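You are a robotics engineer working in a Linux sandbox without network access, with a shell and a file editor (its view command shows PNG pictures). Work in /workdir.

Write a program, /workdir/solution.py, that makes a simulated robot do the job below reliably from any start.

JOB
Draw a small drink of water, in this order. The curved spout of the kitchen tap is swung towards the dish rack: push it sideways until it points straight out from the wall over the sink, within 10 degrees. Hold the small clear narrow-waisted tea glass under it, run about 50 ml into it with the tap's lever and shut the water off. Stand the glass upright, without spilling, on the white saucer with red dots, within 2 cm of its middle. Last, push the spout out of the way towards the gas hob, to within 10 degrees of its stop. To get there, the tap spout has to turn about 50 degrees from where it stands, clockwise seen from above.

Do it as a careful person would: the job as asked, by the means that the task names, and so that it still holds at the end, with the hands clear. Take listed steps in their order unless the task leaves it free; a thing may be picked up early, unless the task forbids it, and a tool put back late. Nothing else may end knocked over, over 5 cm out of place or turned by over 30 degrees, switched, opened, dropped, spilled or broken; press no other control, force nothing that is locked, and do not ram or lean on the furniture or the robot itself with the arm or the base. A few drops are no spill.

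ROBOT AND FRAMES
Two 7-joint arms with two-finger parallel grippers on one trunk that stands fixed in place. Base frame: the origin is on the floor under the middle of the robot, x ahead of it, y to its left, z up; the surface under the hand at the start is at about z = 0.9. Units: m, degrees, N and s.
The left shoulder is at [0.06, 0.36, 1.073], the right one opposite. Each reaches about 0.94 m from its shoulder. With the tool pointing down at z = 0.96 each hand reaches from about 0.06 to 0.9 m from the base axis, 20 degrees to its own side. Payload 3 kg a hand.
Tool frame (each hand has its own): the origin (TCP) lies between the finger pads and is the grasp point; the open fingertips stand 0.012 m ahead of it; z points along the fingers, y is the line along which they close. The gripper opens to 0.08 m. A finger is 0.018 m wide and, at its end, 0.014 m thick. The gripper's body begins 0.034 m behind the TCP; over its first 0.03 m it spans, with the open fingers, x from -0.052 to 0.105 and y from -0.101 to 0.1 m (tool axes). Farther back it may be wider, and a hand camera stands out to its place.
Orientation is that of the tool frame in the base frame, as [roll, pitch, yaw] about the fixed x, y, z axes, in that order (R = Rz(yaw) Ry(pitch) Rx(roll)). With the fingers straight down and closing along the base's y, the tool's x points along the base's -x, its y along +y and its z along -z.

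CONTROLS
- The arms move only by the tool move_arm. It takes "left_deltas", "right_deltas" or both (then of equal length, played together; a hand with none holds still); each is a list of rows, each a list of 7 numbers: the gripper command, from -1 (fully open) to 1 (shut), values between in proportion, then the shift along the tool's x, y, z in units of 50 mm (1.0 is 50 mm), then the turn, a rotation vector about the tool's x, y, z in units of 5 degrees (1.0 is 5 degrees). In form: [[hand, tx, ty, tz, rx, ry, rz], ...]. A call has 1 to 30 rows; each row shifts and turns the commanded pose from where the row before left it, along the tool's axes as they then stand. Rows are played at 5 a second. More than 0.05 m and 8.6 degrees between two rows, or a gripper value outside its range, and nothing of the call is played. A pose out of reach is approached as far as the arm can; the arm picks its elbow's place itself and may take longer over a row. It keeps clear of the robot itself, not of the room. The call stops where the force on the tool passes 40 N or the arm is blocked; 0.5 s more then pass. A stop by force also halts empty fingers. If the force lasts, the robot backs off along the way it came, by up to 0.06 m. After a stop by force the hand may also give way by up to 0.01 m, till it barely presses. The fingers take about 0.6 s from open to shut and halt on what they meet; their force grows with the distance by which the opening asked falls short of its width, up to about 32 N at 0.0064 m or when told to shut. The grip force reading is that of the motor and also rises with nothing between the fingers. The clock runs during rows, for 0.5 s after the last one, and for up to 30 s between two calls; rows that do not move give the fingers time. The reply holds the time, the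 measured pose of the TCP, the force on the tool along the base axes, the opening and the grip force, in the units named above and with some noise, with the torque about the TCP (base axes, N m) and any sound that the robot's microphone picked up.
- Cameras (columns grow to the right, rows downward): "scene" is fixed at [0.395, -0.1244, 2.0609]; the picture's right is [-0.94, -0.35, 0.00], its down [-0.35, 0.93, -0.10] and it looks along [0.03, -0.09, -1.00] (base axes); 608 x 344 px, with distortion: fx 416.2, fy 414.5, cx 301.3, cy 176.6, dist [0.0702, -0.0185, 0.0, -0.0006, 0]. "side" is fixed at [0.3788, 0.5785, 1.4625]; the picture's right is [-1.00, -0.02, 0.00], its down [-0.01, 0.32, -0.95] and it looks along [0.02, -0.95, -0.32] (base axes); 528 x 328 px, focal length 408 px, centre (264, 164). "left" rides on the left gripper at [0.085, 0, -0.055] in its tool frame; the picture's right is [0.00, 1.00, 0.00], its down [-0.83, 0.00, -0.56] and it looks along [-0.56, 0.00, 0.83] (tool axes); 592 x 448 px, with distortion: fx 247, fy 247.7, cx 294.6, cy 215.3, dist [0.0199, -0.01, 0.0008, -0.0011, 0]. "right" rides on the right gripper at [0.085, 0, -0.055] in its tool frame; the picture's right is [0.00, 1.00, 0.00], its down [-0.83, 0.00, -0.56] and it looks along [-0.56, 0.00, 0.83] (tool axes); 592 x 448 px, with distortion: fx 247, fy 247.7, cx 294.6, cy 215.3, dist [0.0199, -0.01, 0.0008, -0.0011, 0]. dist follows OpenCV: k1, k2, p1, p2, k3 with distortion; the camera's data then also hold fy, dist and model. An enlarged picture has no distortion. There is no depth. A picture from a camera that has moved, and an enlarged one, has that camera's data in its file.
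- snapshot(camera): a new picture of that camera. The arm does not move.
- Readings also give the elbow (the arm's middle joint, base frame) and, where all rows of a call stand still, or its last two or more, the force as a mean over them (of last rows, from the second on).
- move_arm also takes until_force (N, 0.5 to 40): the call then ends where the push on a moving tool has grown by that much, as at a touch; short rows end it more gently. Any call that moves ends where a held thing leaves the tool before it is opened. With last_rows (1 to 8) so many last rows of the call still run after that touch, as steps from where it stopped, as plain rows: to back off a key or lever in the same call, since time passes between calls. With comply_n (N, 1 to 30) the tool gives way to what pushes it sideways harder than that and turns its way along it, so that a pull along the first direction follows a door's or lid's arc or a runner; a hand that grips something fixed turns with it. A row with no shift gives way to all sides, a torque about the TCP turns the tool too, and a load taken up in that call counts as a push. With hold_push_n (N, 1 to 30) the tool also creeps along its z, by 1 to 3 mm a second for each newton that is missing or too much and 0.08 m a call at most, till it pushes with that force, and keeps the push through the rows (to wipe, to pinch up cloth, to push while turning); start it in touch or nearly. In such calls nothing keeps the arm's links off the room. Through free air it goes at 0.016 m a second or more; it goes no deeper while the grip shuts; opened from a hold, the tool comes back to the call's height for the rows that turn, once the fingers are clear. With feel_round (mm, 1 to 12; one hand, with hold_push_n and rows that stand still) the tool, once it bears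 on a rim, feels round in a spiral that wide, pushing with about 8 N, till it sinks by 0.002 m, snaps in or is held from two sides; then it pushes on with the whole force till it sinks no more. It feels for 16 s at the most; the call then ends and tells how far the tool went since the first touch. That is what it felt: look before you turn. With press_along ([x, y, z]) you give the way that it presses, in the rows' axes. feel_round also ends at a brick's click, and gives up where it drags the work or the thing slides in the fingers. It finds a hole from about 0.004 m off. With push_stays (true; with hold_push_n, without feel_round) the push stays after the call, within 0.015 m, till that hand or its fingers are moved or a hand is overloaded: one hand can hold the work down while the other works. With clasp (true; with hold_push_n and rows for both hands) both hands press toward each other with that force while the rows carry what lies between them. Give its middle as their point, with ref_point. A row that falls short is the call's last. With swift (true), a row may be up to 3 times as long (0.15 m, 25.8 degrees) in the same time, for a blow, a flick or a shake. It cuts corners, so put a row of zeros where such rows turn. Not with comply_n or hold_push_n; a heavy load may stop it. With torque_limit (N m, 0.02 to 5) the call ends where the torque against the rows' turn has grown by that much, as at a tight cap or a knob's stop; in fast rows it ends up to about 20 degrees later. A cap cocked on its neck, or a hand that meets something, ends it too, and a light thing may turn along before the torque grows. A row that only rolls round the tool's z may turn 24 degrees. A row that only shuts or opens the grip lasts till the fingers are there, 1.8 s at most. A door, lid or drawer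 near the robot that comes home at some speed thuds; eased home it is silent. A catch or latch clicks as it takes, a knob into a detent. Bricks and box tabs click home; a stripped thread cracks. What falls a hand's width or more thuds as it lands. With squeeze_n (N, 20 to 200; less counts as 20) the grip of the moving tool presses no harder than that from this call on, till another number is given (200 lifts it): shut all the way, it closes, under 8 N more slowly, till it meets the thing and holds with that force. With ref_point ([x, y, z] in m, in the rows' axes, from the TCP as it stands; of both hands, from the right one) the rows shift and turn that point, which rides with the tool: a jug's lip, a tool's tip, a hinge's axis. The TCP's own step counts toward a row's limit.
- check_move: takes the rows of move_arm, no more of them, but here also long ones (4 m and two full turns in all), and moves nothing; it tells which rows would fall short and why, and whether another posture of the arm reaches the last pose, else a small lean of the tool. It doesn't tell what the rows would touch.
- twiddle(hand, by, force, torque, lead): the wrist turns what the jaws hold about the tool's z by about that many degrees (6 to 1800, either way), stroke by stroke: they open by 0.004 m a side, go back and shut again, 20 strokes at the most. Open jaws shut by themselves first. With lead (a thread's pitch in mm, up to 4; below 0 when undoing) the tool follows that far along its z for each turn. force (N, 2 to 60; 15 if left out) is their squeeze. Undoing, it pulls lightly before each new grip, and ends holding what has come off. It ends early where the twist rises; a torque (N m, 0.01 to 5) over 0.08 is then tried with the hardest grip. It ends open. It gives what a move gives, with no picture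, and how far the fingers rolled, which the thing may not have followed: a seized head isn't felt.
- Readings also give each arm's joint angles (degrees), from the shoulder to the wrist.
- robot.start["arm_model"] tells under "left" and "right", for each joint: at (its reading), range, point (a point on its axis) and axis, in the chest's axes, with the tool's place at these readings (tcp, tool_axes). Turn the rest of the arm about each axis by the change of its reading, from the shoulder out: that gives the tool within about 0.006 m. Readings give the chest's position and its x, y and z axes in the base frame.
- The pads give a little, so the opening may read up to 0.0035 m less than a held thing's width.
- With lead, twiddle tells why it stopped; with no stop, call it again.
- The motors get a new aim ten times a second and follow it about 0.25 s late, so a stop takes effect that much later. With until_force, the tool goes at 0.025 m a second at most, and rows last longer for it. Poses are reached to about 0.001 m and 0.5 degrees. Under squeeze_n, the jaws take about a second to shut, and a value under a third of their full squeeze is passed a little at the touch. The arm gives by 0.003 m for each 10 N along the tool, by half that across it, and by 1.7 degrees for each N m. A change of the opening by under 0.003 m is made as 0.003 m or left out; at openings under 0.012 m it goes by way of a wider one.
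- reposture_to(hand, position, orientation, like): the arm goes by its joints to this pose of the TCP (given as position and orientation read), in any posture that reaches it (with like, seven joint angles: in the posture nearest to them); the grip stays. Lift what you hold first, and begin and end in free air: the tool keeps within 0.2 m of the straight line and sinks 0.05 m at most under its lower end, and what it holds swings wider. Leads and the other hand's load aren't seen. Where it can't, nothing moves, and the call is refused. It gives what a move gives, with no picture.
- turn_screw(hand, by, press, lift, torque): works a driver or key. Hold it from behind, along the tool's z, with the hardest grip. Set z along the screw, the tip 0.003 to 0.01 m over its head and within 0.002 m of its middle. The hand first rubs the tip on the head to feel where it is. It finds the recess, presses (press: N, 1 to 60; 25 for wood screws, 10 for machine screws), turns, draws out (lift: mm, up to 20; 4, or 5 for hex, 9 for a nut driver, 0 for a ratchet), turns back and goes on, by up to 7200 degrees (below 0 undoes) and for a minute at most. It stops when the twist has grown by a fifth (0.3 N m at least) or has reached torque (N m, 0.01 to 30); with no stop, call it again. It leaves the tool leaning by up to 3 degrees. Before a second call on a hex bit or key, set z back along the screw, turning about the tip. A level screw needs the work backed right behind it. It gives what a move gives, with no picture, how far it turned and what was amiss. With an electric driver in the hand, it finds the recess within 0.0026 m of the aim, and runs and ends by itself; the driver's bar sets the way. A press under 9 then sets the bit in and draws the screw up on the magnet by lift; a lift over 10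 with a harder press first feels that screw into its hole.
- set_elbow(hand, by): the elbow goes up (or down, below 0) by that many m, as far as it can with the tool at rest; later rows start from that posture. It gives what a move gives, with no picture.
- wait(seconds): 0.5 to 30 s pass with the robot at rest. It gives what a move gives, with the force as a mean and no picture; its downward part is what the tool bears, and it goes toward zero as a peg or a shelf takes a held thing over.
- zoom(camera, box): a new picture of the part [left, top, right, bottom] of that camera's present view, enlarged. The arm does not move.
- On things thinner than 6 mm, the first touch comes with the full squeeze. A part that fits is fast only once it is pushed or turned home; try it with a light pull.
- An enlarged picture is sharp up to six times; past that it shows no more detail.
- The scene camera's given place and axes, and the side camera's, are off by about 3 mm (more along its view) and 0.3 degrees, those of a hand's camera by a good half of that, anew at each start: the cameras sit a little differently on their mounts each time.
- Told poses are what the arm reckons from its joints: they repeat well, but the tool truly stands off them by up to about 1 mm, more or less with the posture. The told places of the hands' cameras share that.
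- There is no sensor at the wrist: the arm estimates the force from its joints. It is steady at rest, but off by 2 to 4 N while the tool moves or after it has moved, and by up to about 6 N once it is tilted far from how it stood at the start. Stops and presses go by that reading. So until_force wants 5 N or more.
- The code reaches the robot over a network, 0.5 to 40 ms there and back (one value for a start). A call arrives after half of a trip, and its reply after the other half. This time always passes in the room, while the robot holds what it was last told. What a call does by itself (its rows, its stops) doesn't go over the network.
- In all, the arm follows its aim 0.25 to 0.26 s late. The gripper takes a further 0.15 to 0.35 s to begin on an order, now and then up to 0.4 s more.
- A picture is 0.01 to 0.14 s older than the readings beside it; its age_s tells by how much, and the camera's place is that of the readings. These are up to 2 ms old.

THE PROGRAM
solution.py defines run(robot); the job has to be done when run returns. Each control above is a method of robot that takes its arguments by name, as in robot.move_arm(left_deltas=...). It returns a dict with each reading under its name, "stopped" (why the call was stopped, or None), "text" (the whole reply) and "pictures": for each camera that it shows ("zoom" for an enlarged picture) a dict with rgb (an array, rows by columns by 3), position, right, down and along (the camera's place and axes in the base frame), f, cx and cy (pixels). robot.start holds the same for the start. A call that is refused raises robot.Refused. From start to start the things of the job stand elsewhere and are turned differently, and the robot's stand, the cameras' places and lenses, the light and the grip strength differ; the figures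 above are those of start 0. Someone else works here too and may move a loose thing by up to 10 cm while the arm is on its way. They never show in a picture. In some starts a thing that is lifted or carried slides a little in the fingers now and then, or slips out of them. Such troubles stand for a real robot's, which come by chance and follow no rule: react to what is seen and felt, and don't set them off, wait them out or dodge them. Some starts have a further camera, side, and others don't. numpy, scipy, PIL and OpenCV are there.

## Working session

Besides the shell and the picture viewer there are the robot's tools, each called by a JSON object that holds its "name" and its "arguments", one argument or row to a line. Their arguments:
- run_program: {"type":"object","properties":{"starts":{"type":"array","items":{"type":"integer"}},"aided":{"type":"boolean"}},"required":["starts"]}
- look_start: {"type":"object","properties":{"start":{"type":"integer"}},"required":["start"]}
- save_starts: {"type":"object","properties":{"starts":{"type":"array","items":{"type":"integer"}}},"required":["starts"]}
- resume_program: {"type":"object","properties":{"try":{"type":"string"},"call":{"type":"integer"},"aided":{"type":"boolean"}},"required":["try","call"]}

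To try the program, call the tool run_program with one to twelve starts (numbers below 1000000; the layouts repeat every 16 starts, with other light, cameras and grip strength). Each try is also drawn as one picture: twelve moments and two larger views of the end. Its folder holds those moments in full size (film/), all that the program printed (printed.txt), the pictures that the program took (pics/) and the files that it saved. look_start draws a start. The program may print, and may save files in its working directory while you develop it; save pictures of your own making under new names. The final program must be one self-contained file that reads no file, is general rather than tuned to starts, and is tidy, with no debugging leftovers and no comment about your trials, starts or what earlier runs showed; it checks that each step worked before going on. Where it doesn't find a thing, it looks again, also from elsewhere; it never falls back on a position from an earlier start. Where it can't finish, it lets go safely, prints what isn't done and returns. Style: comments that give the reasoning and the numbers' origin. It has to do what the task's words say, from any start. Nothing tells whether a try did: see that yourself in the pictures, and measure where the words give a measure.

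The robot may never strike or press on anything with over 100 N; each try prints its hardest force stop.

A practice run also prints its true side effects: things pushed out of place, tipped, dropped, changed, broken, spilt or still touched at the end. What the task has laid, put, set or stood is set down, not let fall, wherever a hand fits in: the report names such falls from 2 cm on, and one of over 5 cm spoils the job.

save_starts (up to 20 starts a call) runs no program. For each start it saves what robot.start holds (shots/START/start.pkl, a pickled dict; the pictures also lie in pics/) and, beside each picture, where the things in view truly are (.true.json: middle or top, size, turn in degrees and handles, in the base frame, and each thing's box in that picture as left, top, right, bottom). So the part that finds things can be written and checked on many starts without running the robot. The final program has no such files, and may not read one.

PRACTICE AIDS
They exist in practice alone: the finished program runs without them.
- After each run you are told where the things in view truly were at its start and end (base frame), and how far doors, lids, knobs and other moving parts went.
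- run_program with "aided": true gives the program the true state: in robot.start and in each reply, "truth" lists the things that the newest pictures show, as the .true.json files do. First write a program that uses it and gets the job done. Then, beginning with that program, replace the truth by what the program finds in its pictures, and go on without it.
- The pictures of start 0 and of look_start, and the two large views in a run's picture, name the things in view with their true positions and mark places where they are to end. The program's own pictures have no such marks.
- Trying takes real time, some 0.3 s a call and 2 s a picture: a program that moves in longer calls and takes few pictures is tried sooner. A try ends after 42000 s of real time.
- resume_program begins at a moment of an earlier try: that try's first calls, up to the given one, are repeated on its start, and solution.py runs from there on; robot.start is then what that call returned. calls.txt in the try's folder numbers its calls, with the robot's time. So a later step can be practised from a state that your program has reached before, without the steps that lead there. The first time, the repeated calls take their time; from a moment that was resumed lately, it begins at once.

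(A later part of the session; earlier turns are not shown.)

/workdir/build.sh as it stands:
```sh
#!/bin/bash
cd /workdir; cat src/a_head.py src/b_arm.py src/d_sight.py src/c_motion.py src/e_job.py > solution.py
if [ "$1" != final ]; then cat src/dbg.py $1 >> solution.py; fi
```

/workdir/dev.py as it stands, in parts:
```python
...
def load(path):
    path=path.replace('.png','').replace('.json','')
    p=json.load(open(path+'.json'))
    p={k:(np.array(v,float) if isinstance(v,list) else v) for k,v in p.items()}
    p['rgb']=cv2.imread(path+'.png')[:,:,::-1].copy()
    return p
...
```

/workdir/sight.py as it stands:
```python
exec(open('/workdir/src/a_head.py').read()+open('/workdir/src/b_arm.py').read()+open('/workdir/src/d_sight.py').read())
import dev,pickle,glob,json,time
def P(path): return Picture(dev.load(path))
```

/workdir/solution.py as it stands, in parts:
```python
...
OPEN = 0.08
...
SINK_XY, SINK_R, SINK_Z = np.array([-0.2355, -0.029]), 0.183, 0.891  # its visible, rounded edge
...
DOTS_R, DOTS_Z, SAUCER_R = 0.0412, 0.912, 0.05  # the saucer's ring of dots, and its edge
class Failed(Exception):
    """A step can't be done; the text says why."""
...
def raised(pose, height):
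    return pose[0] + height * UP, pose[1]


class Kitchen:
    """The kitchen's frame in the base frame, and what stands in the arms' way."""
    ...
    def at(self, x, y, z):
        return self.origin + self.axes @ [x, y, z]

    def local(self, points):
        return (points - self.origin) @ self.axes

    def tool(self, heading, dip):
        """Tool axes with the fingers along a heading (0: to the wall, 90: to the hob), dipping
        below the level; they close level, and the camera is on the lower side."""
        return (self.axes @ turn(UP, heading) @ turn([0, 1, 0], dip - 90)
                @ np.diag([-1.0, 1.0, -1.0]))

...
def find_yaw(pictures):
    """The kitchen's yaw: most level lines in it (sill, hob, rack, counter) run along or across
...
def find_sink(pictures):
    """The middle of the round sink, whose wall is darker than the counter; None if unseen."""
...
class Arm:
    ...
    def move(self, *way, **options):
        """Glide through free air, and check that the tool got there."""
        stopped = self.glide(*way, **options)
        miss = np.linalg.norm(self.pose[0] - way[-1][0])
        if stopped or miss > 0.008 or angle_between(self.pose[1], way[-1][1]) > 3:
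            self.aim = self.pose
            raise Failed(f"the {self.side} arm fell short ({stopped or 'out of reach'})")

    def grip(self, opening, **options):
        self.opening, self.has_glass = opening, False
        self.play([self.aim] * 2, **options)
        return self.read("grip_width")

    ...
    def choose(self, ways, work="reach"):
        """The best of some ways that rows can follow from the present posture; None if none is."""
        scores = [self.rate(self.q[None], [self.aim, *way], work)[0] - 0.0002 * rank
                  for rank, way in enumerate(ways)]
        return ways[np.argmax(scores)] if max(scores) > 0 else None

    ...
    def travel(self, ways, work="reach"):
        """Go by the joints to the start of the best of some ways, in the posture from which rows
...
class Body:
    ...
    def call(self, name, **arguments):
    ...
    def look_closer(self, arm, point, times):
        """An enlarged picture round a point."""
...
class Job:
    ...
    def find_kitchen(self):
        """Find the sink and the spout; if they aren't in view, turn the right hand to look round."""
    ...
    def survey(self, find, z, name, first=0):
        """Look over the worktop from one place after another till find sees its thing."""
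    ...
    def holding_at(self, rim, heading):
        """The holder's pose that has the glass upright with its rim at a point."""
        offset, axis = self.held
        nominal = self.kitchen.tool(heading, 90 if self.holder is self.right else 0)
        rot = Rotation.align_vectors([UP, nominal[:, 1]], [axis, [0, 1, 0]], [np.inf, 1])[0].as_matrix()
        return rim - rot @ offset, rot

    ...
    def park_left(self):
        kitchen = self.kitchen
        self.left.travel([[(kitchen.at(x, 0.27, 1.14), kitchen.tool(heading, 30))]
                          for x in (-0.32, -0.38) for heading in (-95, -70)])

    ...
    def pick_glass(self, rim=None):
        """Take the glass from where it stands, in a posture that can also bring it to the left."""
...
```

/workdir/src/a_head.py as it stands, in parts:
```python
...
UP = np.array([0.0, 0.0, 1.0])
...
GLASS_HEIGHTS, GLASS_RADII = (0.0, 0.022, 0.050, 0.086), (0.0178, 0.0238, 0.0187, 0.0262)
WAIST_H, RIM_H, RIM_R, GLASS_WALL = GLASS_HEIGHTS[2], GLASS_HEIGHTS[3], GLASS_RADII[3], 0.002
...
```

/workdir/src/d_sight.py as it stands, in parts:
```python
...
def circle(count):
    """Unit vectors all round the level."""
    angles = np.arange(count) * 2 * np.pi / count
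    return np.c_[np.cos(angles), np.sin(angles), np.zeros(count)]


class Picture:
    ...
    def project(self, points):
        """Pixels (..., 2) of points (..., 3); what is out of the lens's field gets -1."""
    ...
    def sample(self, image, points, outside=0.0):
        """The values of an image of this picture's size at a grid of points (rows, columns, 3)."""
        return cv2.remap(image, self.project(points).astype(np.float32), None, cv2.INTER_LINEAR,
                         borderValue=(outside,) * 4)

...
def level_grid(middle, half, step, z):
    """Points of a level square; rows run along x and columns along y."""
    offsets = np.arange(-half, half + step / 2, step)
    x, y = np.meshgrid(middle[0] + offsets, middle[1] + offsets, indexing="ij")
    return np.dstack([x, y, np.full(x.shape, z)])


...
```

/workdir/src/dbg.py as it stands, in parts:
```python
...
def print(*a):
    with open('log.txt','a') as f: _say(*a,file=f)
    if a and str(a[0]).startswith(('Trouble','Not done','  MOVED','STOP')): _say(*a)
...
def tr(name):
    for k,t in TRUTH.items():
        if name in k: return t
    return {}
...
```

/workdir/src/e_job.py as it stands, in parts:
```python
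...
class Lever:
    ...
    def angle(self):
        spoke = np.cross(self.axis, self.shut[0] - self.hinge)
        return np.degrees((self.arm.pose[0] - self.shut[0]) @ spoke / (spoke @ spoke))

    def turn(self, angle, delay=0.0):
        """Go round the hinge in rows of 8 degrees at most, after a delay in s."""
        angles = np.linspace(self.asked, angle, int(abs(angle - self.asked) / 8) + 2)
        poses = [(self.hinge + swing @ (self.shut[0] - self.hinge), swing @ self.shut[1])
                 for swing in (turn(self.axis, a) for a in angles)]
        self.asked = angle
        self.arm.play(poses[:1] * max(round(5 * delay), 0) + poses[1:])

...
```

View /workdir/v/ly.png

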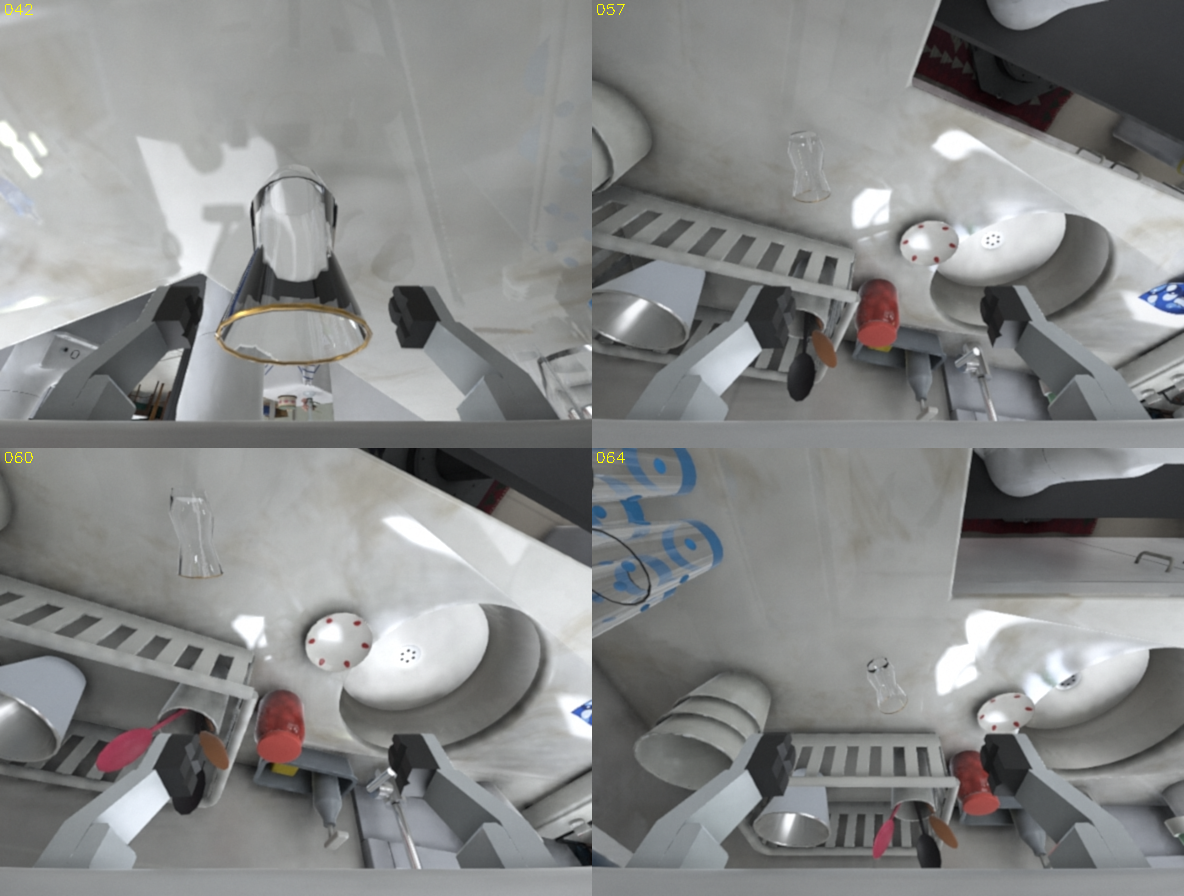

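View /workdir/v/m041.png

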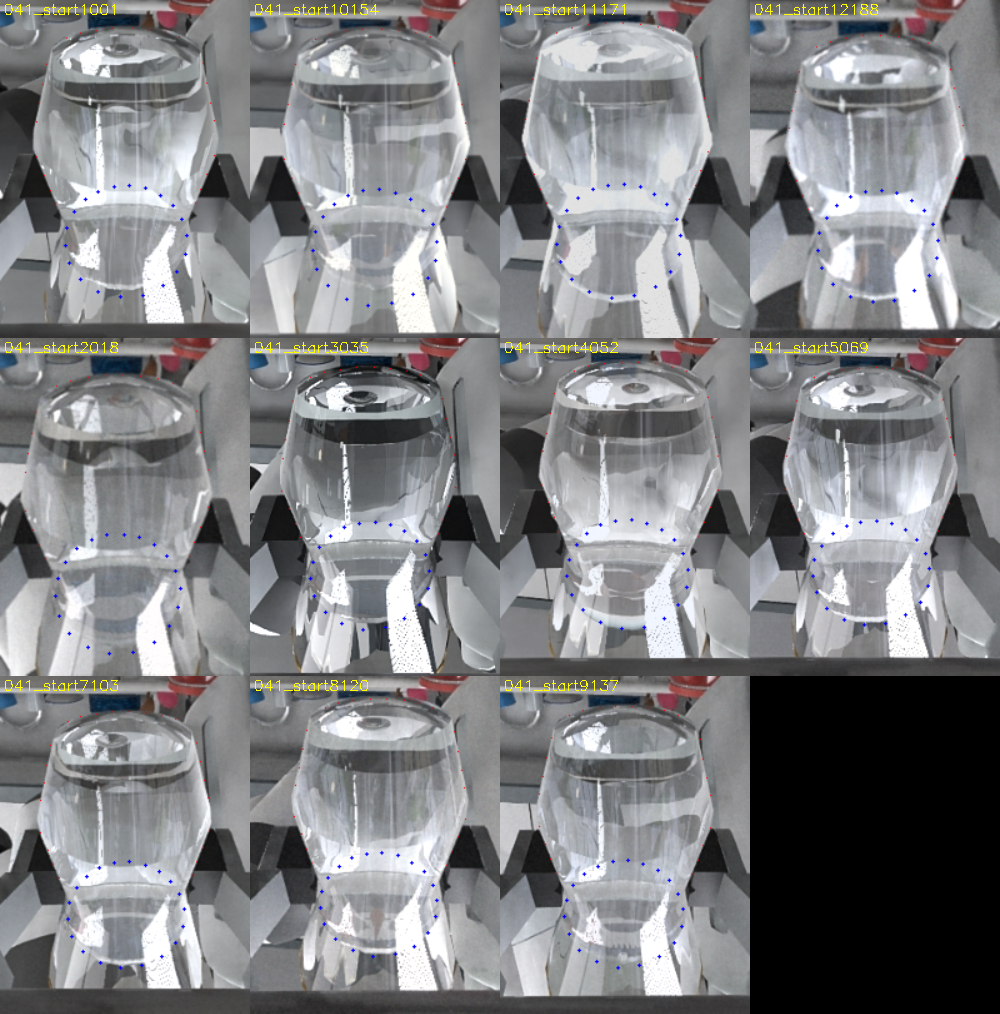

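```bash
cd /workdir && cat > fallen.py <<'E'
from sight import *
def lying_outline(picture, waists, axis, margin):
    """The outline (N, 38, 3) of the glass lying at each of N places, as the camera sees it and
    widened by a margin: both flanks, and the outer halves of foot and rim."""
    view = waists - picture.place
    across = np.cross(axis, view)
    across /= np.linalg.norm(across, axis=1, keepdims=True)
    # Of an end's circle, this half shows farther along the axis than its middle.
    onward = np.cross(axis, across) * np.sign(view @ axis)[:, None]
    heights = np.linspace(0, RIM_H, 14)
    radii = np.interp(heights, GLASS_HEIGHTS, GLASS_RADII) + margin
    half = np.radians(np.arange(30, 151, 30))
    shape = [(h, side * r, 0) for h, r in zip(heights, radii) for side in (-1, 1)]
    shape += [(-margin, radii[0] * np.cos(a), -GLASS_RADII[0] * np.sin(a)) for a in half]
    shape += [(RIM_H + margin, radii[-1] * np.cos(a), RIM_R * np.sin(a)) for a in half]
    frames = np.stack([np.broadcast_to(axis, view.shape), across, onward], 1)
    return waists[:, None] + (np.array(shape) - [WAIST_H, 0, 0]) @ frames

def find_fallen(picture, near, within, dbg=None):
    edges = np.hypot(*np.gradient(cv2.GaussianBlur(np.log(picture.grey), (0, 0), 0.8)))
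    edges /= edges + 0.015
    pixels_per_m = picture.lens[0, 0] / (picture.place[2] - near[2])
    best = (near, 0)
    for half, step, spread, stride in ((within, 0.004, 180, 10), (0.008, 0.001, 12, 2)):
        waists = level_grid(best[0], half, step, near[2]).reshape(-1, 3)
        width = int(step * pixels_per_m) | 1
        close = cv2.dilate(edges, np.ones((width, width)))
        yaws = best[1] + np.arange(-spread, spread, stride)
        if spread < 180: yaws = np.r_[yaws, yaws + 180]
        scores = []
        for yaw in yaws:
            axis = turn(UP, yaw)[:, 0]
            on = picture.sample(close, lying_outline(picture, waists, axis, -0.0005))
            off = picture.sample(close, lying_outline(picture, waists, axis, 0.003 + 1.5 * step), 1.0)
            scores.append((on - off).mean(1))
        scores = np.array(scores)
        i, j = np.unravel_index(scores.argmax(), scores.shape)
        best = waists[j], yaws[i]
        rev = scores[np.abs((yaws - yaws[i]) % 360 - 180) < 30].max()
        if dbg is not None: dbg.append((round(float(scores.max()), 2), round(float(rev), 2)))
    return best
if __name__=='__main__':
    T=[]
    for f in sorted(glob.glob('runs/041_start6086/pics/*_right.png'))[-5:]:
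        p=P(f); d=[]; t=time.time()
        w,yaw=find_fallen(p,np.array([0.33,-0.52,0.924]),0.3,d)
        a=turn(UP,yaw)[:,0]
        print(f[-13:],np.round(w-0.0075*a,4),yaw,d,round(time.time()-t,1))
        im=cv2.imread(f); u=p.project(lying_outline(p,w[None],a,0))[0]
        c=u.mean(0); im=cv2.warpAffine(im,np.array([[3,0,150-3*c[0]],[0,3,180-3*c[1]]]),(300,360),flags=cv2.INTER_CUBIC)
        for q in (u-c)*3+[150,180]: cv2.circle(im,tuple(np.int32(q+.5).tolist()),1,(0,0,255),-1)
        T.append(im)
    cv2.imwrite('v/ly.png',np.hstack(T))
E
python3 fallen.py
```

```text
057_right.png [ 0.3909 -0.5853  0.924 ] 18 [(0.39, 0.3), (0.36, 0.25)] 4.5
060_right.png [ 0.3908 -0.5841  0.924 ] 16 [(0.4, 0.3), (0.38, 0.23)] 4.6
064_right.png [ 0.3879 -0.5863  0.924 ] 18 [(0.39, 0.33), (0.35, 0.25)] 4.5
067_right.png [ 0.3909 -0.5873  0.924 ] 18 [(0.36, 0.27), (0.33, 0.23)] 4.9
071_right.png [ 0.3888 -0.5831  0.924 ] 16 [(0.43, 0.31), (0.41, 0.24)] 5.0
```

View /workdir/v/ly.png

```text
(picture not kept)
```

```bash
cd /workdir && md5sum solution.py final_v2.py && cat > t70.py <<'E'
from fallen import *
import sys
# survey pictures (camera 0.3 m over the worktop) of runs in which no glass lies
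out=[]
for d in sorted(glob.glob('runs/04[01]_*'))[:20]:
    if '6086' in d: continue
    s0=[P(d+'/pics/000_%s.png'%s) for s in('left','right')]
    sink,yaw=find_sink(s0),find_yaw(s0); k=Kitchen(sink-turn(UP,yaw)[:2,:2]@SINK_XY,yaw)
    for f in sorted(glob.glob(d+'/pics/*_right.png'))[1:]:
        j=json.load(open(f[:-4]+'.json'))
        if abs(j['position'][2]-1.245)>0.005: continue
        p=P(f); g=[]
        w,y=find_fallen(p,k.at(-0.42,-0.42,0.924),0.26,g)
        print(d[5:],f[-13:-10],np.round(k.local(w)[:2],2),g,flush=True)
E
OMP_NUM_THREADS=1 timeout 550 python3 t70.py
```

```text
f1848582f05617dd9d37de24816e50bb  solution.py
f1848582f05617dd9d37de24816e50bb  final_v2.py
040_start132 024 [-0.33 -0.33] [(0.29, 0.24), (0.29, 0.24)]
040_start132 119 [-0.16 -0.62] [(0.23, 0.22), (0.22, 0.15)]
040_start133 027 [-0.52 -0.35] [(0.32, 0.3), (0.26, 0.21)]
040_start133 117 [-0.52 -0.35] [(0.31, 0.31), (0.25, 0.2)]
040_start134 026 [-0.54 -0.35] [(0.24, 0.2), (0.23, 0.17)]
040_start134 127 [-0.54 -0.35] [(0.23, 0.2), (0.23, 0.18)]
040_start135 028 [-0.52 -0.35] [(0.31, 0.28), (0.26, 0.2)]
040_start135 124 [-0.52 -0.35] [(0.33, 0.28), (0.25, 0.2)]
040_start136 025 [-0.44 -0.24] [(0.31, 0.28), (0.24, 0.21)]
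040_start136 121 [-0.44 -0.27] [(0.27, 0.26), (0.2, 0.19)]
040_start137 025 [-0.4 -0.2] [(0.27, 0.25), (0.24, 0.21)]
040_start137 114 [-0.18 -0.63] [(0.25, 0.22), (0.25, 0.17)]
040_start138 026 [-0.35 -0.52] [(0.31, 0.27), (0.31, 0.26)]
040_start138 136 [-0.54 -0.24] [(0.3, 0.27), (0.26, 0.24)]
040_start139 027 [-0.39 -0.58] [(0.32, 0.25), (0.32, 0.26)]
040_start139 123 [-0.31 -0.34] [(0.31, 0.28), (0.25, 0.21)]
041_start1001 028 [-0.16 -0.46] [(0.27, 0.26), (0.24, 0.18)]
041_start1001 126 [-0.52 -0.15] [(0.26, 0.25), (0.26, 0.26)]
041_start10154 025 [-0.36 -0.52] [(0.29, 0.26), (0.27, 0.21)]
041_start10154 116 [-0.52 -0.35] [(0.26, 0.25), (0.21, 0.21)]
041_start11171 028 [-0.16 -0.61] [(0.25, 0.22), (0.22, 0.19)]
041_start11171 125 [-0.16 -0.64] [(0.22, 0.21), (0.22, 0.2)]
041_start12188 029 [-0.16 -0.45] [(0.28, 0.26), (0.21, 0.19)]
041_start12188 123 [-0.53 -0.36] [(0.29, 0.26), (0.31, 0.25)]
041_start2018 027 [-0.32 -0.41] [(0.21, 0.19), (0.22, 0.19)]
041_start2018 131 [-0.18 -0.59] [(0.21, 0.2), (0.16, 0.14)]
041_start3035 025 [-0.4  -0.58] [(0.35, 0.31), (0.34, 0.3)]
041_start3035 120 [-0.52 -0.17] [(0.27, 0.25), (0.26, 0.25)]
041_start4052 025 [-0.33 -0.33] [(0.24, 0.19), (0.27, 0.18)]
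041_start4052 128 [-0.18 -0.63] [(0.22, 0.2), (0.23, 0.19)]
041_start5069 028 [-0.52 -0.35] [(0.28, 0.27), (0.26, 0.21)]
041_start5069 120 [-0.52 -0.35] [(0.28, 0.26), (0.26, 0.19)]
041_start7103 027 [-0.18 -0.64] [(0.27, 0.23), (0.23, 0.22)]
041_start7103 127 [-0.16 -0.45] [(0.26, 0.24), (0.23, 0.19)]
041_start8120 028 [-0.43 -0.27] [(0.33, 0.29), (0.26, 0.23)]
041_start8120 123 [-0.43 -0.27] [(0.33, 0.3), (0.25, 0.24)]
041_start9137 025 [-0.53 -0.4 ] [(0.22, 0.18), (0.2, 0.17)]
041_start9137 116 [-0.19 -0.6 ] [(0.2, 0.19), (0.19, 0.15)]
```

```bash
cd /workdir && cat > fallen.py <<'E'
from sight import *
def lying_outline(picture, waists, axis, margin=0.0):
    """The way round (N, 38, 3) the glass lying at each of N places, as the camera sees it and
    widened by a margin: a flank, the rim's outer half, the other flank and the foot's."""
    view = waists - picture.place
    across = np.cross(axis, view)
    across /= np.linalg.norm(across, axis=1, keepdims=True)
    # Of an end's circle, this half shows farther along the axis than its middle.
    onward = np.cross(axis, across) * np.sign(view @ axis)[:, None]
    heights, half = np.linspace(0, RIM_H, 14), circle(12)[1:6, :2]
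    flank = np.c_[heights, np.interp(heights, GLASS_HEIGHTS, GLASS_RADII) + margin, np.zeros(14)]
    shape = np.vstack([flank, np.c_[[RIM_H + margin] * 5, RIM_R * half],
                       flank[::-1] * [1, -1, 1], np.c_[[-margin] * 5, -GLASS_RADII[0] * half]])
    frames = np.stack([np.broadcast_to(axis, view.shape), across, onward], 1)
    return waists[:, None] + (shape - [WAIST_H, 0, 0]) @ frames

C=0.008; OFF=0.5
def find_fallen(picture, near, within, dbg=None):
    down, right = np.gradient(cv2.GaussianBlur(np.log(picture.grey), (0, 0), 0.8))
    edges = np.dstack([right ** 2 - down ** 2, 2 * right * down]) / (right ** 2 + down ** 2 + C ** 2)[..., None]
    pixels_per_m = picture.lens[0, 0] / (picture.place[2] - near[2])
    waist, yaw = near, 0
    for half, step, turns in ((within, 0.004, np.arange(0, 360, 10)), (0.008, 0.001, np.r_[-10:11:2, 170:191:2])):
        waists = level_grid(waist, half, step, near[2]).reshape(-1, 3)
        soft = cv2.GaussianBlur(edges, (0, 0), 0.5 * step * pixels_per_m)
        busy = np.linalg.norm(soft, axis=2)
        scores = []
        for axis in (turn(UP, a)[:, 0] for a in yaw + turns):
            outline = lying_outline(picture, waists, axis)
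            along = np.gradient(picture.project(outline) @ [1, 1j], axis=1)
            on = -(picture.sample(soft, outline) @ [1, 1j] * np.exp(-2j * np.angle(along))).real
            off = picture.sample(busy, lying_outline(picture, waists, axis, 0.008), 1.0)
            scores.append((on - OFF * off).mean(1))
        scores = np.array(scores)
        i, j = np.unravel_index(scores.argmax(), scores.shape)
        waist, yaw = waists[j], yaw + turns[i]
        rev = scores[np.abs((turns - turns[i]) % 360 - 180) < 30].max()
        if dbg is not None: dbg.append((round(float(scores.max()), 2), round(float(rev), 2)))
    return waist, yaw
if __name__=='__main__':
    for f in sorted(glob.glob('runs/041_start6086/pics/*_right.png'))[-5:]:
        p=P(f); d=[]; t=time.time()
        w,yaw=find_fallen(p,np.array([0.33,-0.52,0.924]),0.26,d)
        a=turn(UP,yaw)[:,0]
        print(f[-13:],np.round(w-0.0075*a,4),yaw,d,round(time.time()-t,1))
E
OMP_NUM_THREADS=1 python3 fallen.py; OMP_NUM_THREADS=1 timeout 500 python3 t70.py | awk '{printf "%s | ", $0; if (NR%2==0) print ""}'
```

```text
057_right.png [ 0.3908 -0.5861  0.924 ] 16 [(0.33, 0.21), (0.48, 0.3)] 5.2
060_right.png [ 0.3889 -0.5843  0.924 ] 18 [(0.28, 0.17), (0.44, 0.17)] 5.1
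064_right.png [ 0.3859 -0.5863  0.924 ] 18 [(0.36, 0.21), (0.54, 0.28)] 5.1
067_right.png [ 0.3899 -0.5863  0.924 ] 18 [(0.29, 0.17), (0.44, 0.24)] 4.9
071_right.png [ 0.3878 -0.5831  0.924 ] 16 [(0.36, 0.23), (0.48, 0.22)] 4.9
040_start132 024 [-0.48 -0.24] [(0.28, 0.28), (0.34, 0.24)] | 040_start132 119 [-0.48 -0.25] [(0.35, 0.33), (0.34, 0.28)] | 
040_start133 027 [-0.48 -0.25] [(0.3, 0.3), (0.35, 0.29)] | 040_start133 117 [-0.48 -0.24] [(0.33, 0.29), (0.38, 0.36)] | 
040_start134 026 [-0.48 -0.25] [(0.35, 0.31), (0.35, 0.28)] | 040_start134 127 [-0.48 -0.24] [(0.33, 0.3), (0.37, 0.33)] | 
040_start135 028 [-0.16 -0.62] [(0.31, 0.18), (0.34, 0.2)] | 040_start135 124 [-0.54 -0.24] [(0.29, 0.25), (0.34, 0.23)] | 
040_start136 025 [-0.49 -0.3 ] [(0.28, 0.27), (0.26, 0.26)] | 040_start136 121 [-0.17 -0.59] [(0.28, 0.22), (0.35, 0.21)] | 
040_start137 025 [-0.48 -0.23] [(0.33, 0.31), (0.34, 0.3)] | 040_start137 114 [-0.48 -0.24] [(0.34, 0.33), (0.33, 0.3)] | 
040_start138 026 [-0.48 -0.24] [(0.37, 0.32), (0.4, 0.31)] | 040_start138 136 [-0.48 -0.25] [(0.34, 0.3), (0.37, 0.29)] | 
040_start139 027 [-0.48 -0.24] [(0.29, 0.25), (0.35, 0.26)] | 040_start139 123 [-0.48 -0.25] [(0.31, 0.29), (0.37, 0.31)] | 
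041_start1001 028 [-0.48 -0.23] [(0.32, 0.31), (0.33, 0.3)] | 041_start1001 126 [-0.48 -0.25] [(0.31, 0.29), (0.34, 0.27)] | 
041_start10154 025 [-0.48 -0.25] [(0.29, 0.28), (0.39, 0.3)] | 041_start10154 116 [-0.48 -0.23] [(0.34, 0.33), (0.36, 0.35)] | 
041_start11171 028 [-0.48 -0.24] [(0.32, 0.28), (0.33, 0.27)] | 041_start11171 125 [-0.48 -0.24] [(0.37, 0.31), (0.32, 0.28)] | 
041_start12188 029 [-0.16 -0.62] [(0.29, 0.21), (0.37, 0.24)] | 041_start12188 123 [-0.48 -0.22] [(0.28, 0.23), (0.31, 0.24)] | 
041_start2018 027 [-0.48 -0.24] [(0.36, 0.3), (0.34, 0.27)] | 041_start2018 131 [-0.48 -0.24] [(0.35, 0.3), (0.33, 0.23)] | 
041_start3035 025 [-0.39 -0.58] [(0.37, 0.23), (0.42, 0.29)] | 041_start3035 120 [-0.48 -0.24] [(0.34, 0.33), (0.37, 0.3)] | 
041_start4052 025 [-0.48 -0.23] [(0.27, 0.27), (0.27, 0.24)] | 041_start4052 128 [-0.48 -0.24] [(0.31, 0.29), (0.31, 0.27)] | 
041_start5069 028 [-0.48 -0.23] [(0.28, 0.28), (0.36, 0.31)] | 041_start5069 120 [-0.48 -0.24] [(0.37, 0.31), (0.4, 0.31)] | 
041_start7103 027 [-0.48 -0.24] [(0.24, 0.23), (0.29, 0.29)] | 041_start7103 127 [-0.48 -0.24] [(0.33, 0.3), (0.34, 0.31)] | 
041_start8120 028 [-0.5 -0.3] [(0.28, 0.28), (0.27, 0.23)] | 041_start8120 123 [-0.48 -0.22] [(0.29, 0.26), (0.28, 0.26)] | 
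041_start9137 025 [-0.48 -0.24] [(0.27, 0.25), (0.31, 0.24)] | 041_start9137 116 [-0.16 -0.56] [(0.33, 0.23), (0.32, 0.24)] | 
```

```bash
cd /workdir && cat > x_tip0.py <<'E'


def _tip(self):
    """Practice only: lay the glass on its side somewhere on the worktop."""
    k, right = self.kitchen, self.right
    rng = np.random.default_rng(int(np.asarray(self.body.robot.start['pictures']['right']['rgb']).sum()))
    saucer = self.survey(find_saucer, DOTS_Z, 'saucer')
    self.pick_glass()
    for _ in range(200):
        spot = self.first_place + np.r_[rng.uniform(-0.05, 0.05, 2), 0]
        way = turn(UP, rng.uniform(0, 360))[:, 0]
        mid = k.local(spot + 0.03 * way)
        if np.linalg.norm(spot + 0.03 * way - saucer) < 0.11 or mid[0] > -0.29 or np.linalg.norm(mid[:2] - SINK_XY) < SINK_R + 0.07 or (mid[0] < -0.44 and mid[1] > -0.45) or mid[1] < -0.6:
            continue
        side = np.cross(UP, way); lean = turn(side, 42)
        heading = np.degrees(np.arctan2(way[1], way[0])) + rng.choice([0, 180])
        up = self.holding_at(spot + (RIM_H + 0.03) * UP, heading)
        foot = spot + 0.03 * UP
        down = (foot + lean @ (up[0] - foot) - 0.013 * UP, lean @ up[1])
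        if right.choose([[up, down, raised(down, 0.1)]]) is not None:
            right.move(up, speed=0.1); right.move(down, speed=0.05)
            right.grip(OPEN); self.holder = None
            self.body.call('wait', seconds=1)
            right.move(raised(right.aim, 0.1))
            self.body.call('wait', seconds=2)
            return
    raise Failed('no tipping way')
E
cat > x_tip1.py <<'E'


def run(robot):
    job = Job(robot); job.find_kitchen(); job.park_left(); _tip(job)
    k = job.kitchen
    for x, y in job.LOOKOUTS:
        try: job.right.travel([[(k.at(x, y, 1.19), k.tool(h, 90))] for h in (0, 20, -20)])
        except NoWay: continue
        job.body.look_closer(job.right, np.array(tr('tea glass')['centre']), 3)
    _json.dump(dict(glass=tr('tea glass'), origin=k.origin.tolist(), yaw=float(np.degrees(np.arctan2(k.axes[1, 0], k.axes[0, 0])))), open('lying.json', 'w'))
E
./build.sh "x_tip0.py x_tip1.py" 2>&1; python3 -m py_compile solution.py; tail -3 solution.py | cut -c1-80
```

```text
        except NoWay: continue
        job.body.look_closer(job.right, np.array(tr('tea glass')['centre']), 3)
    _json.dump(dict(glass=tr('tea glass'), origin=k.origin.tolist(), yaw=float(n
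```

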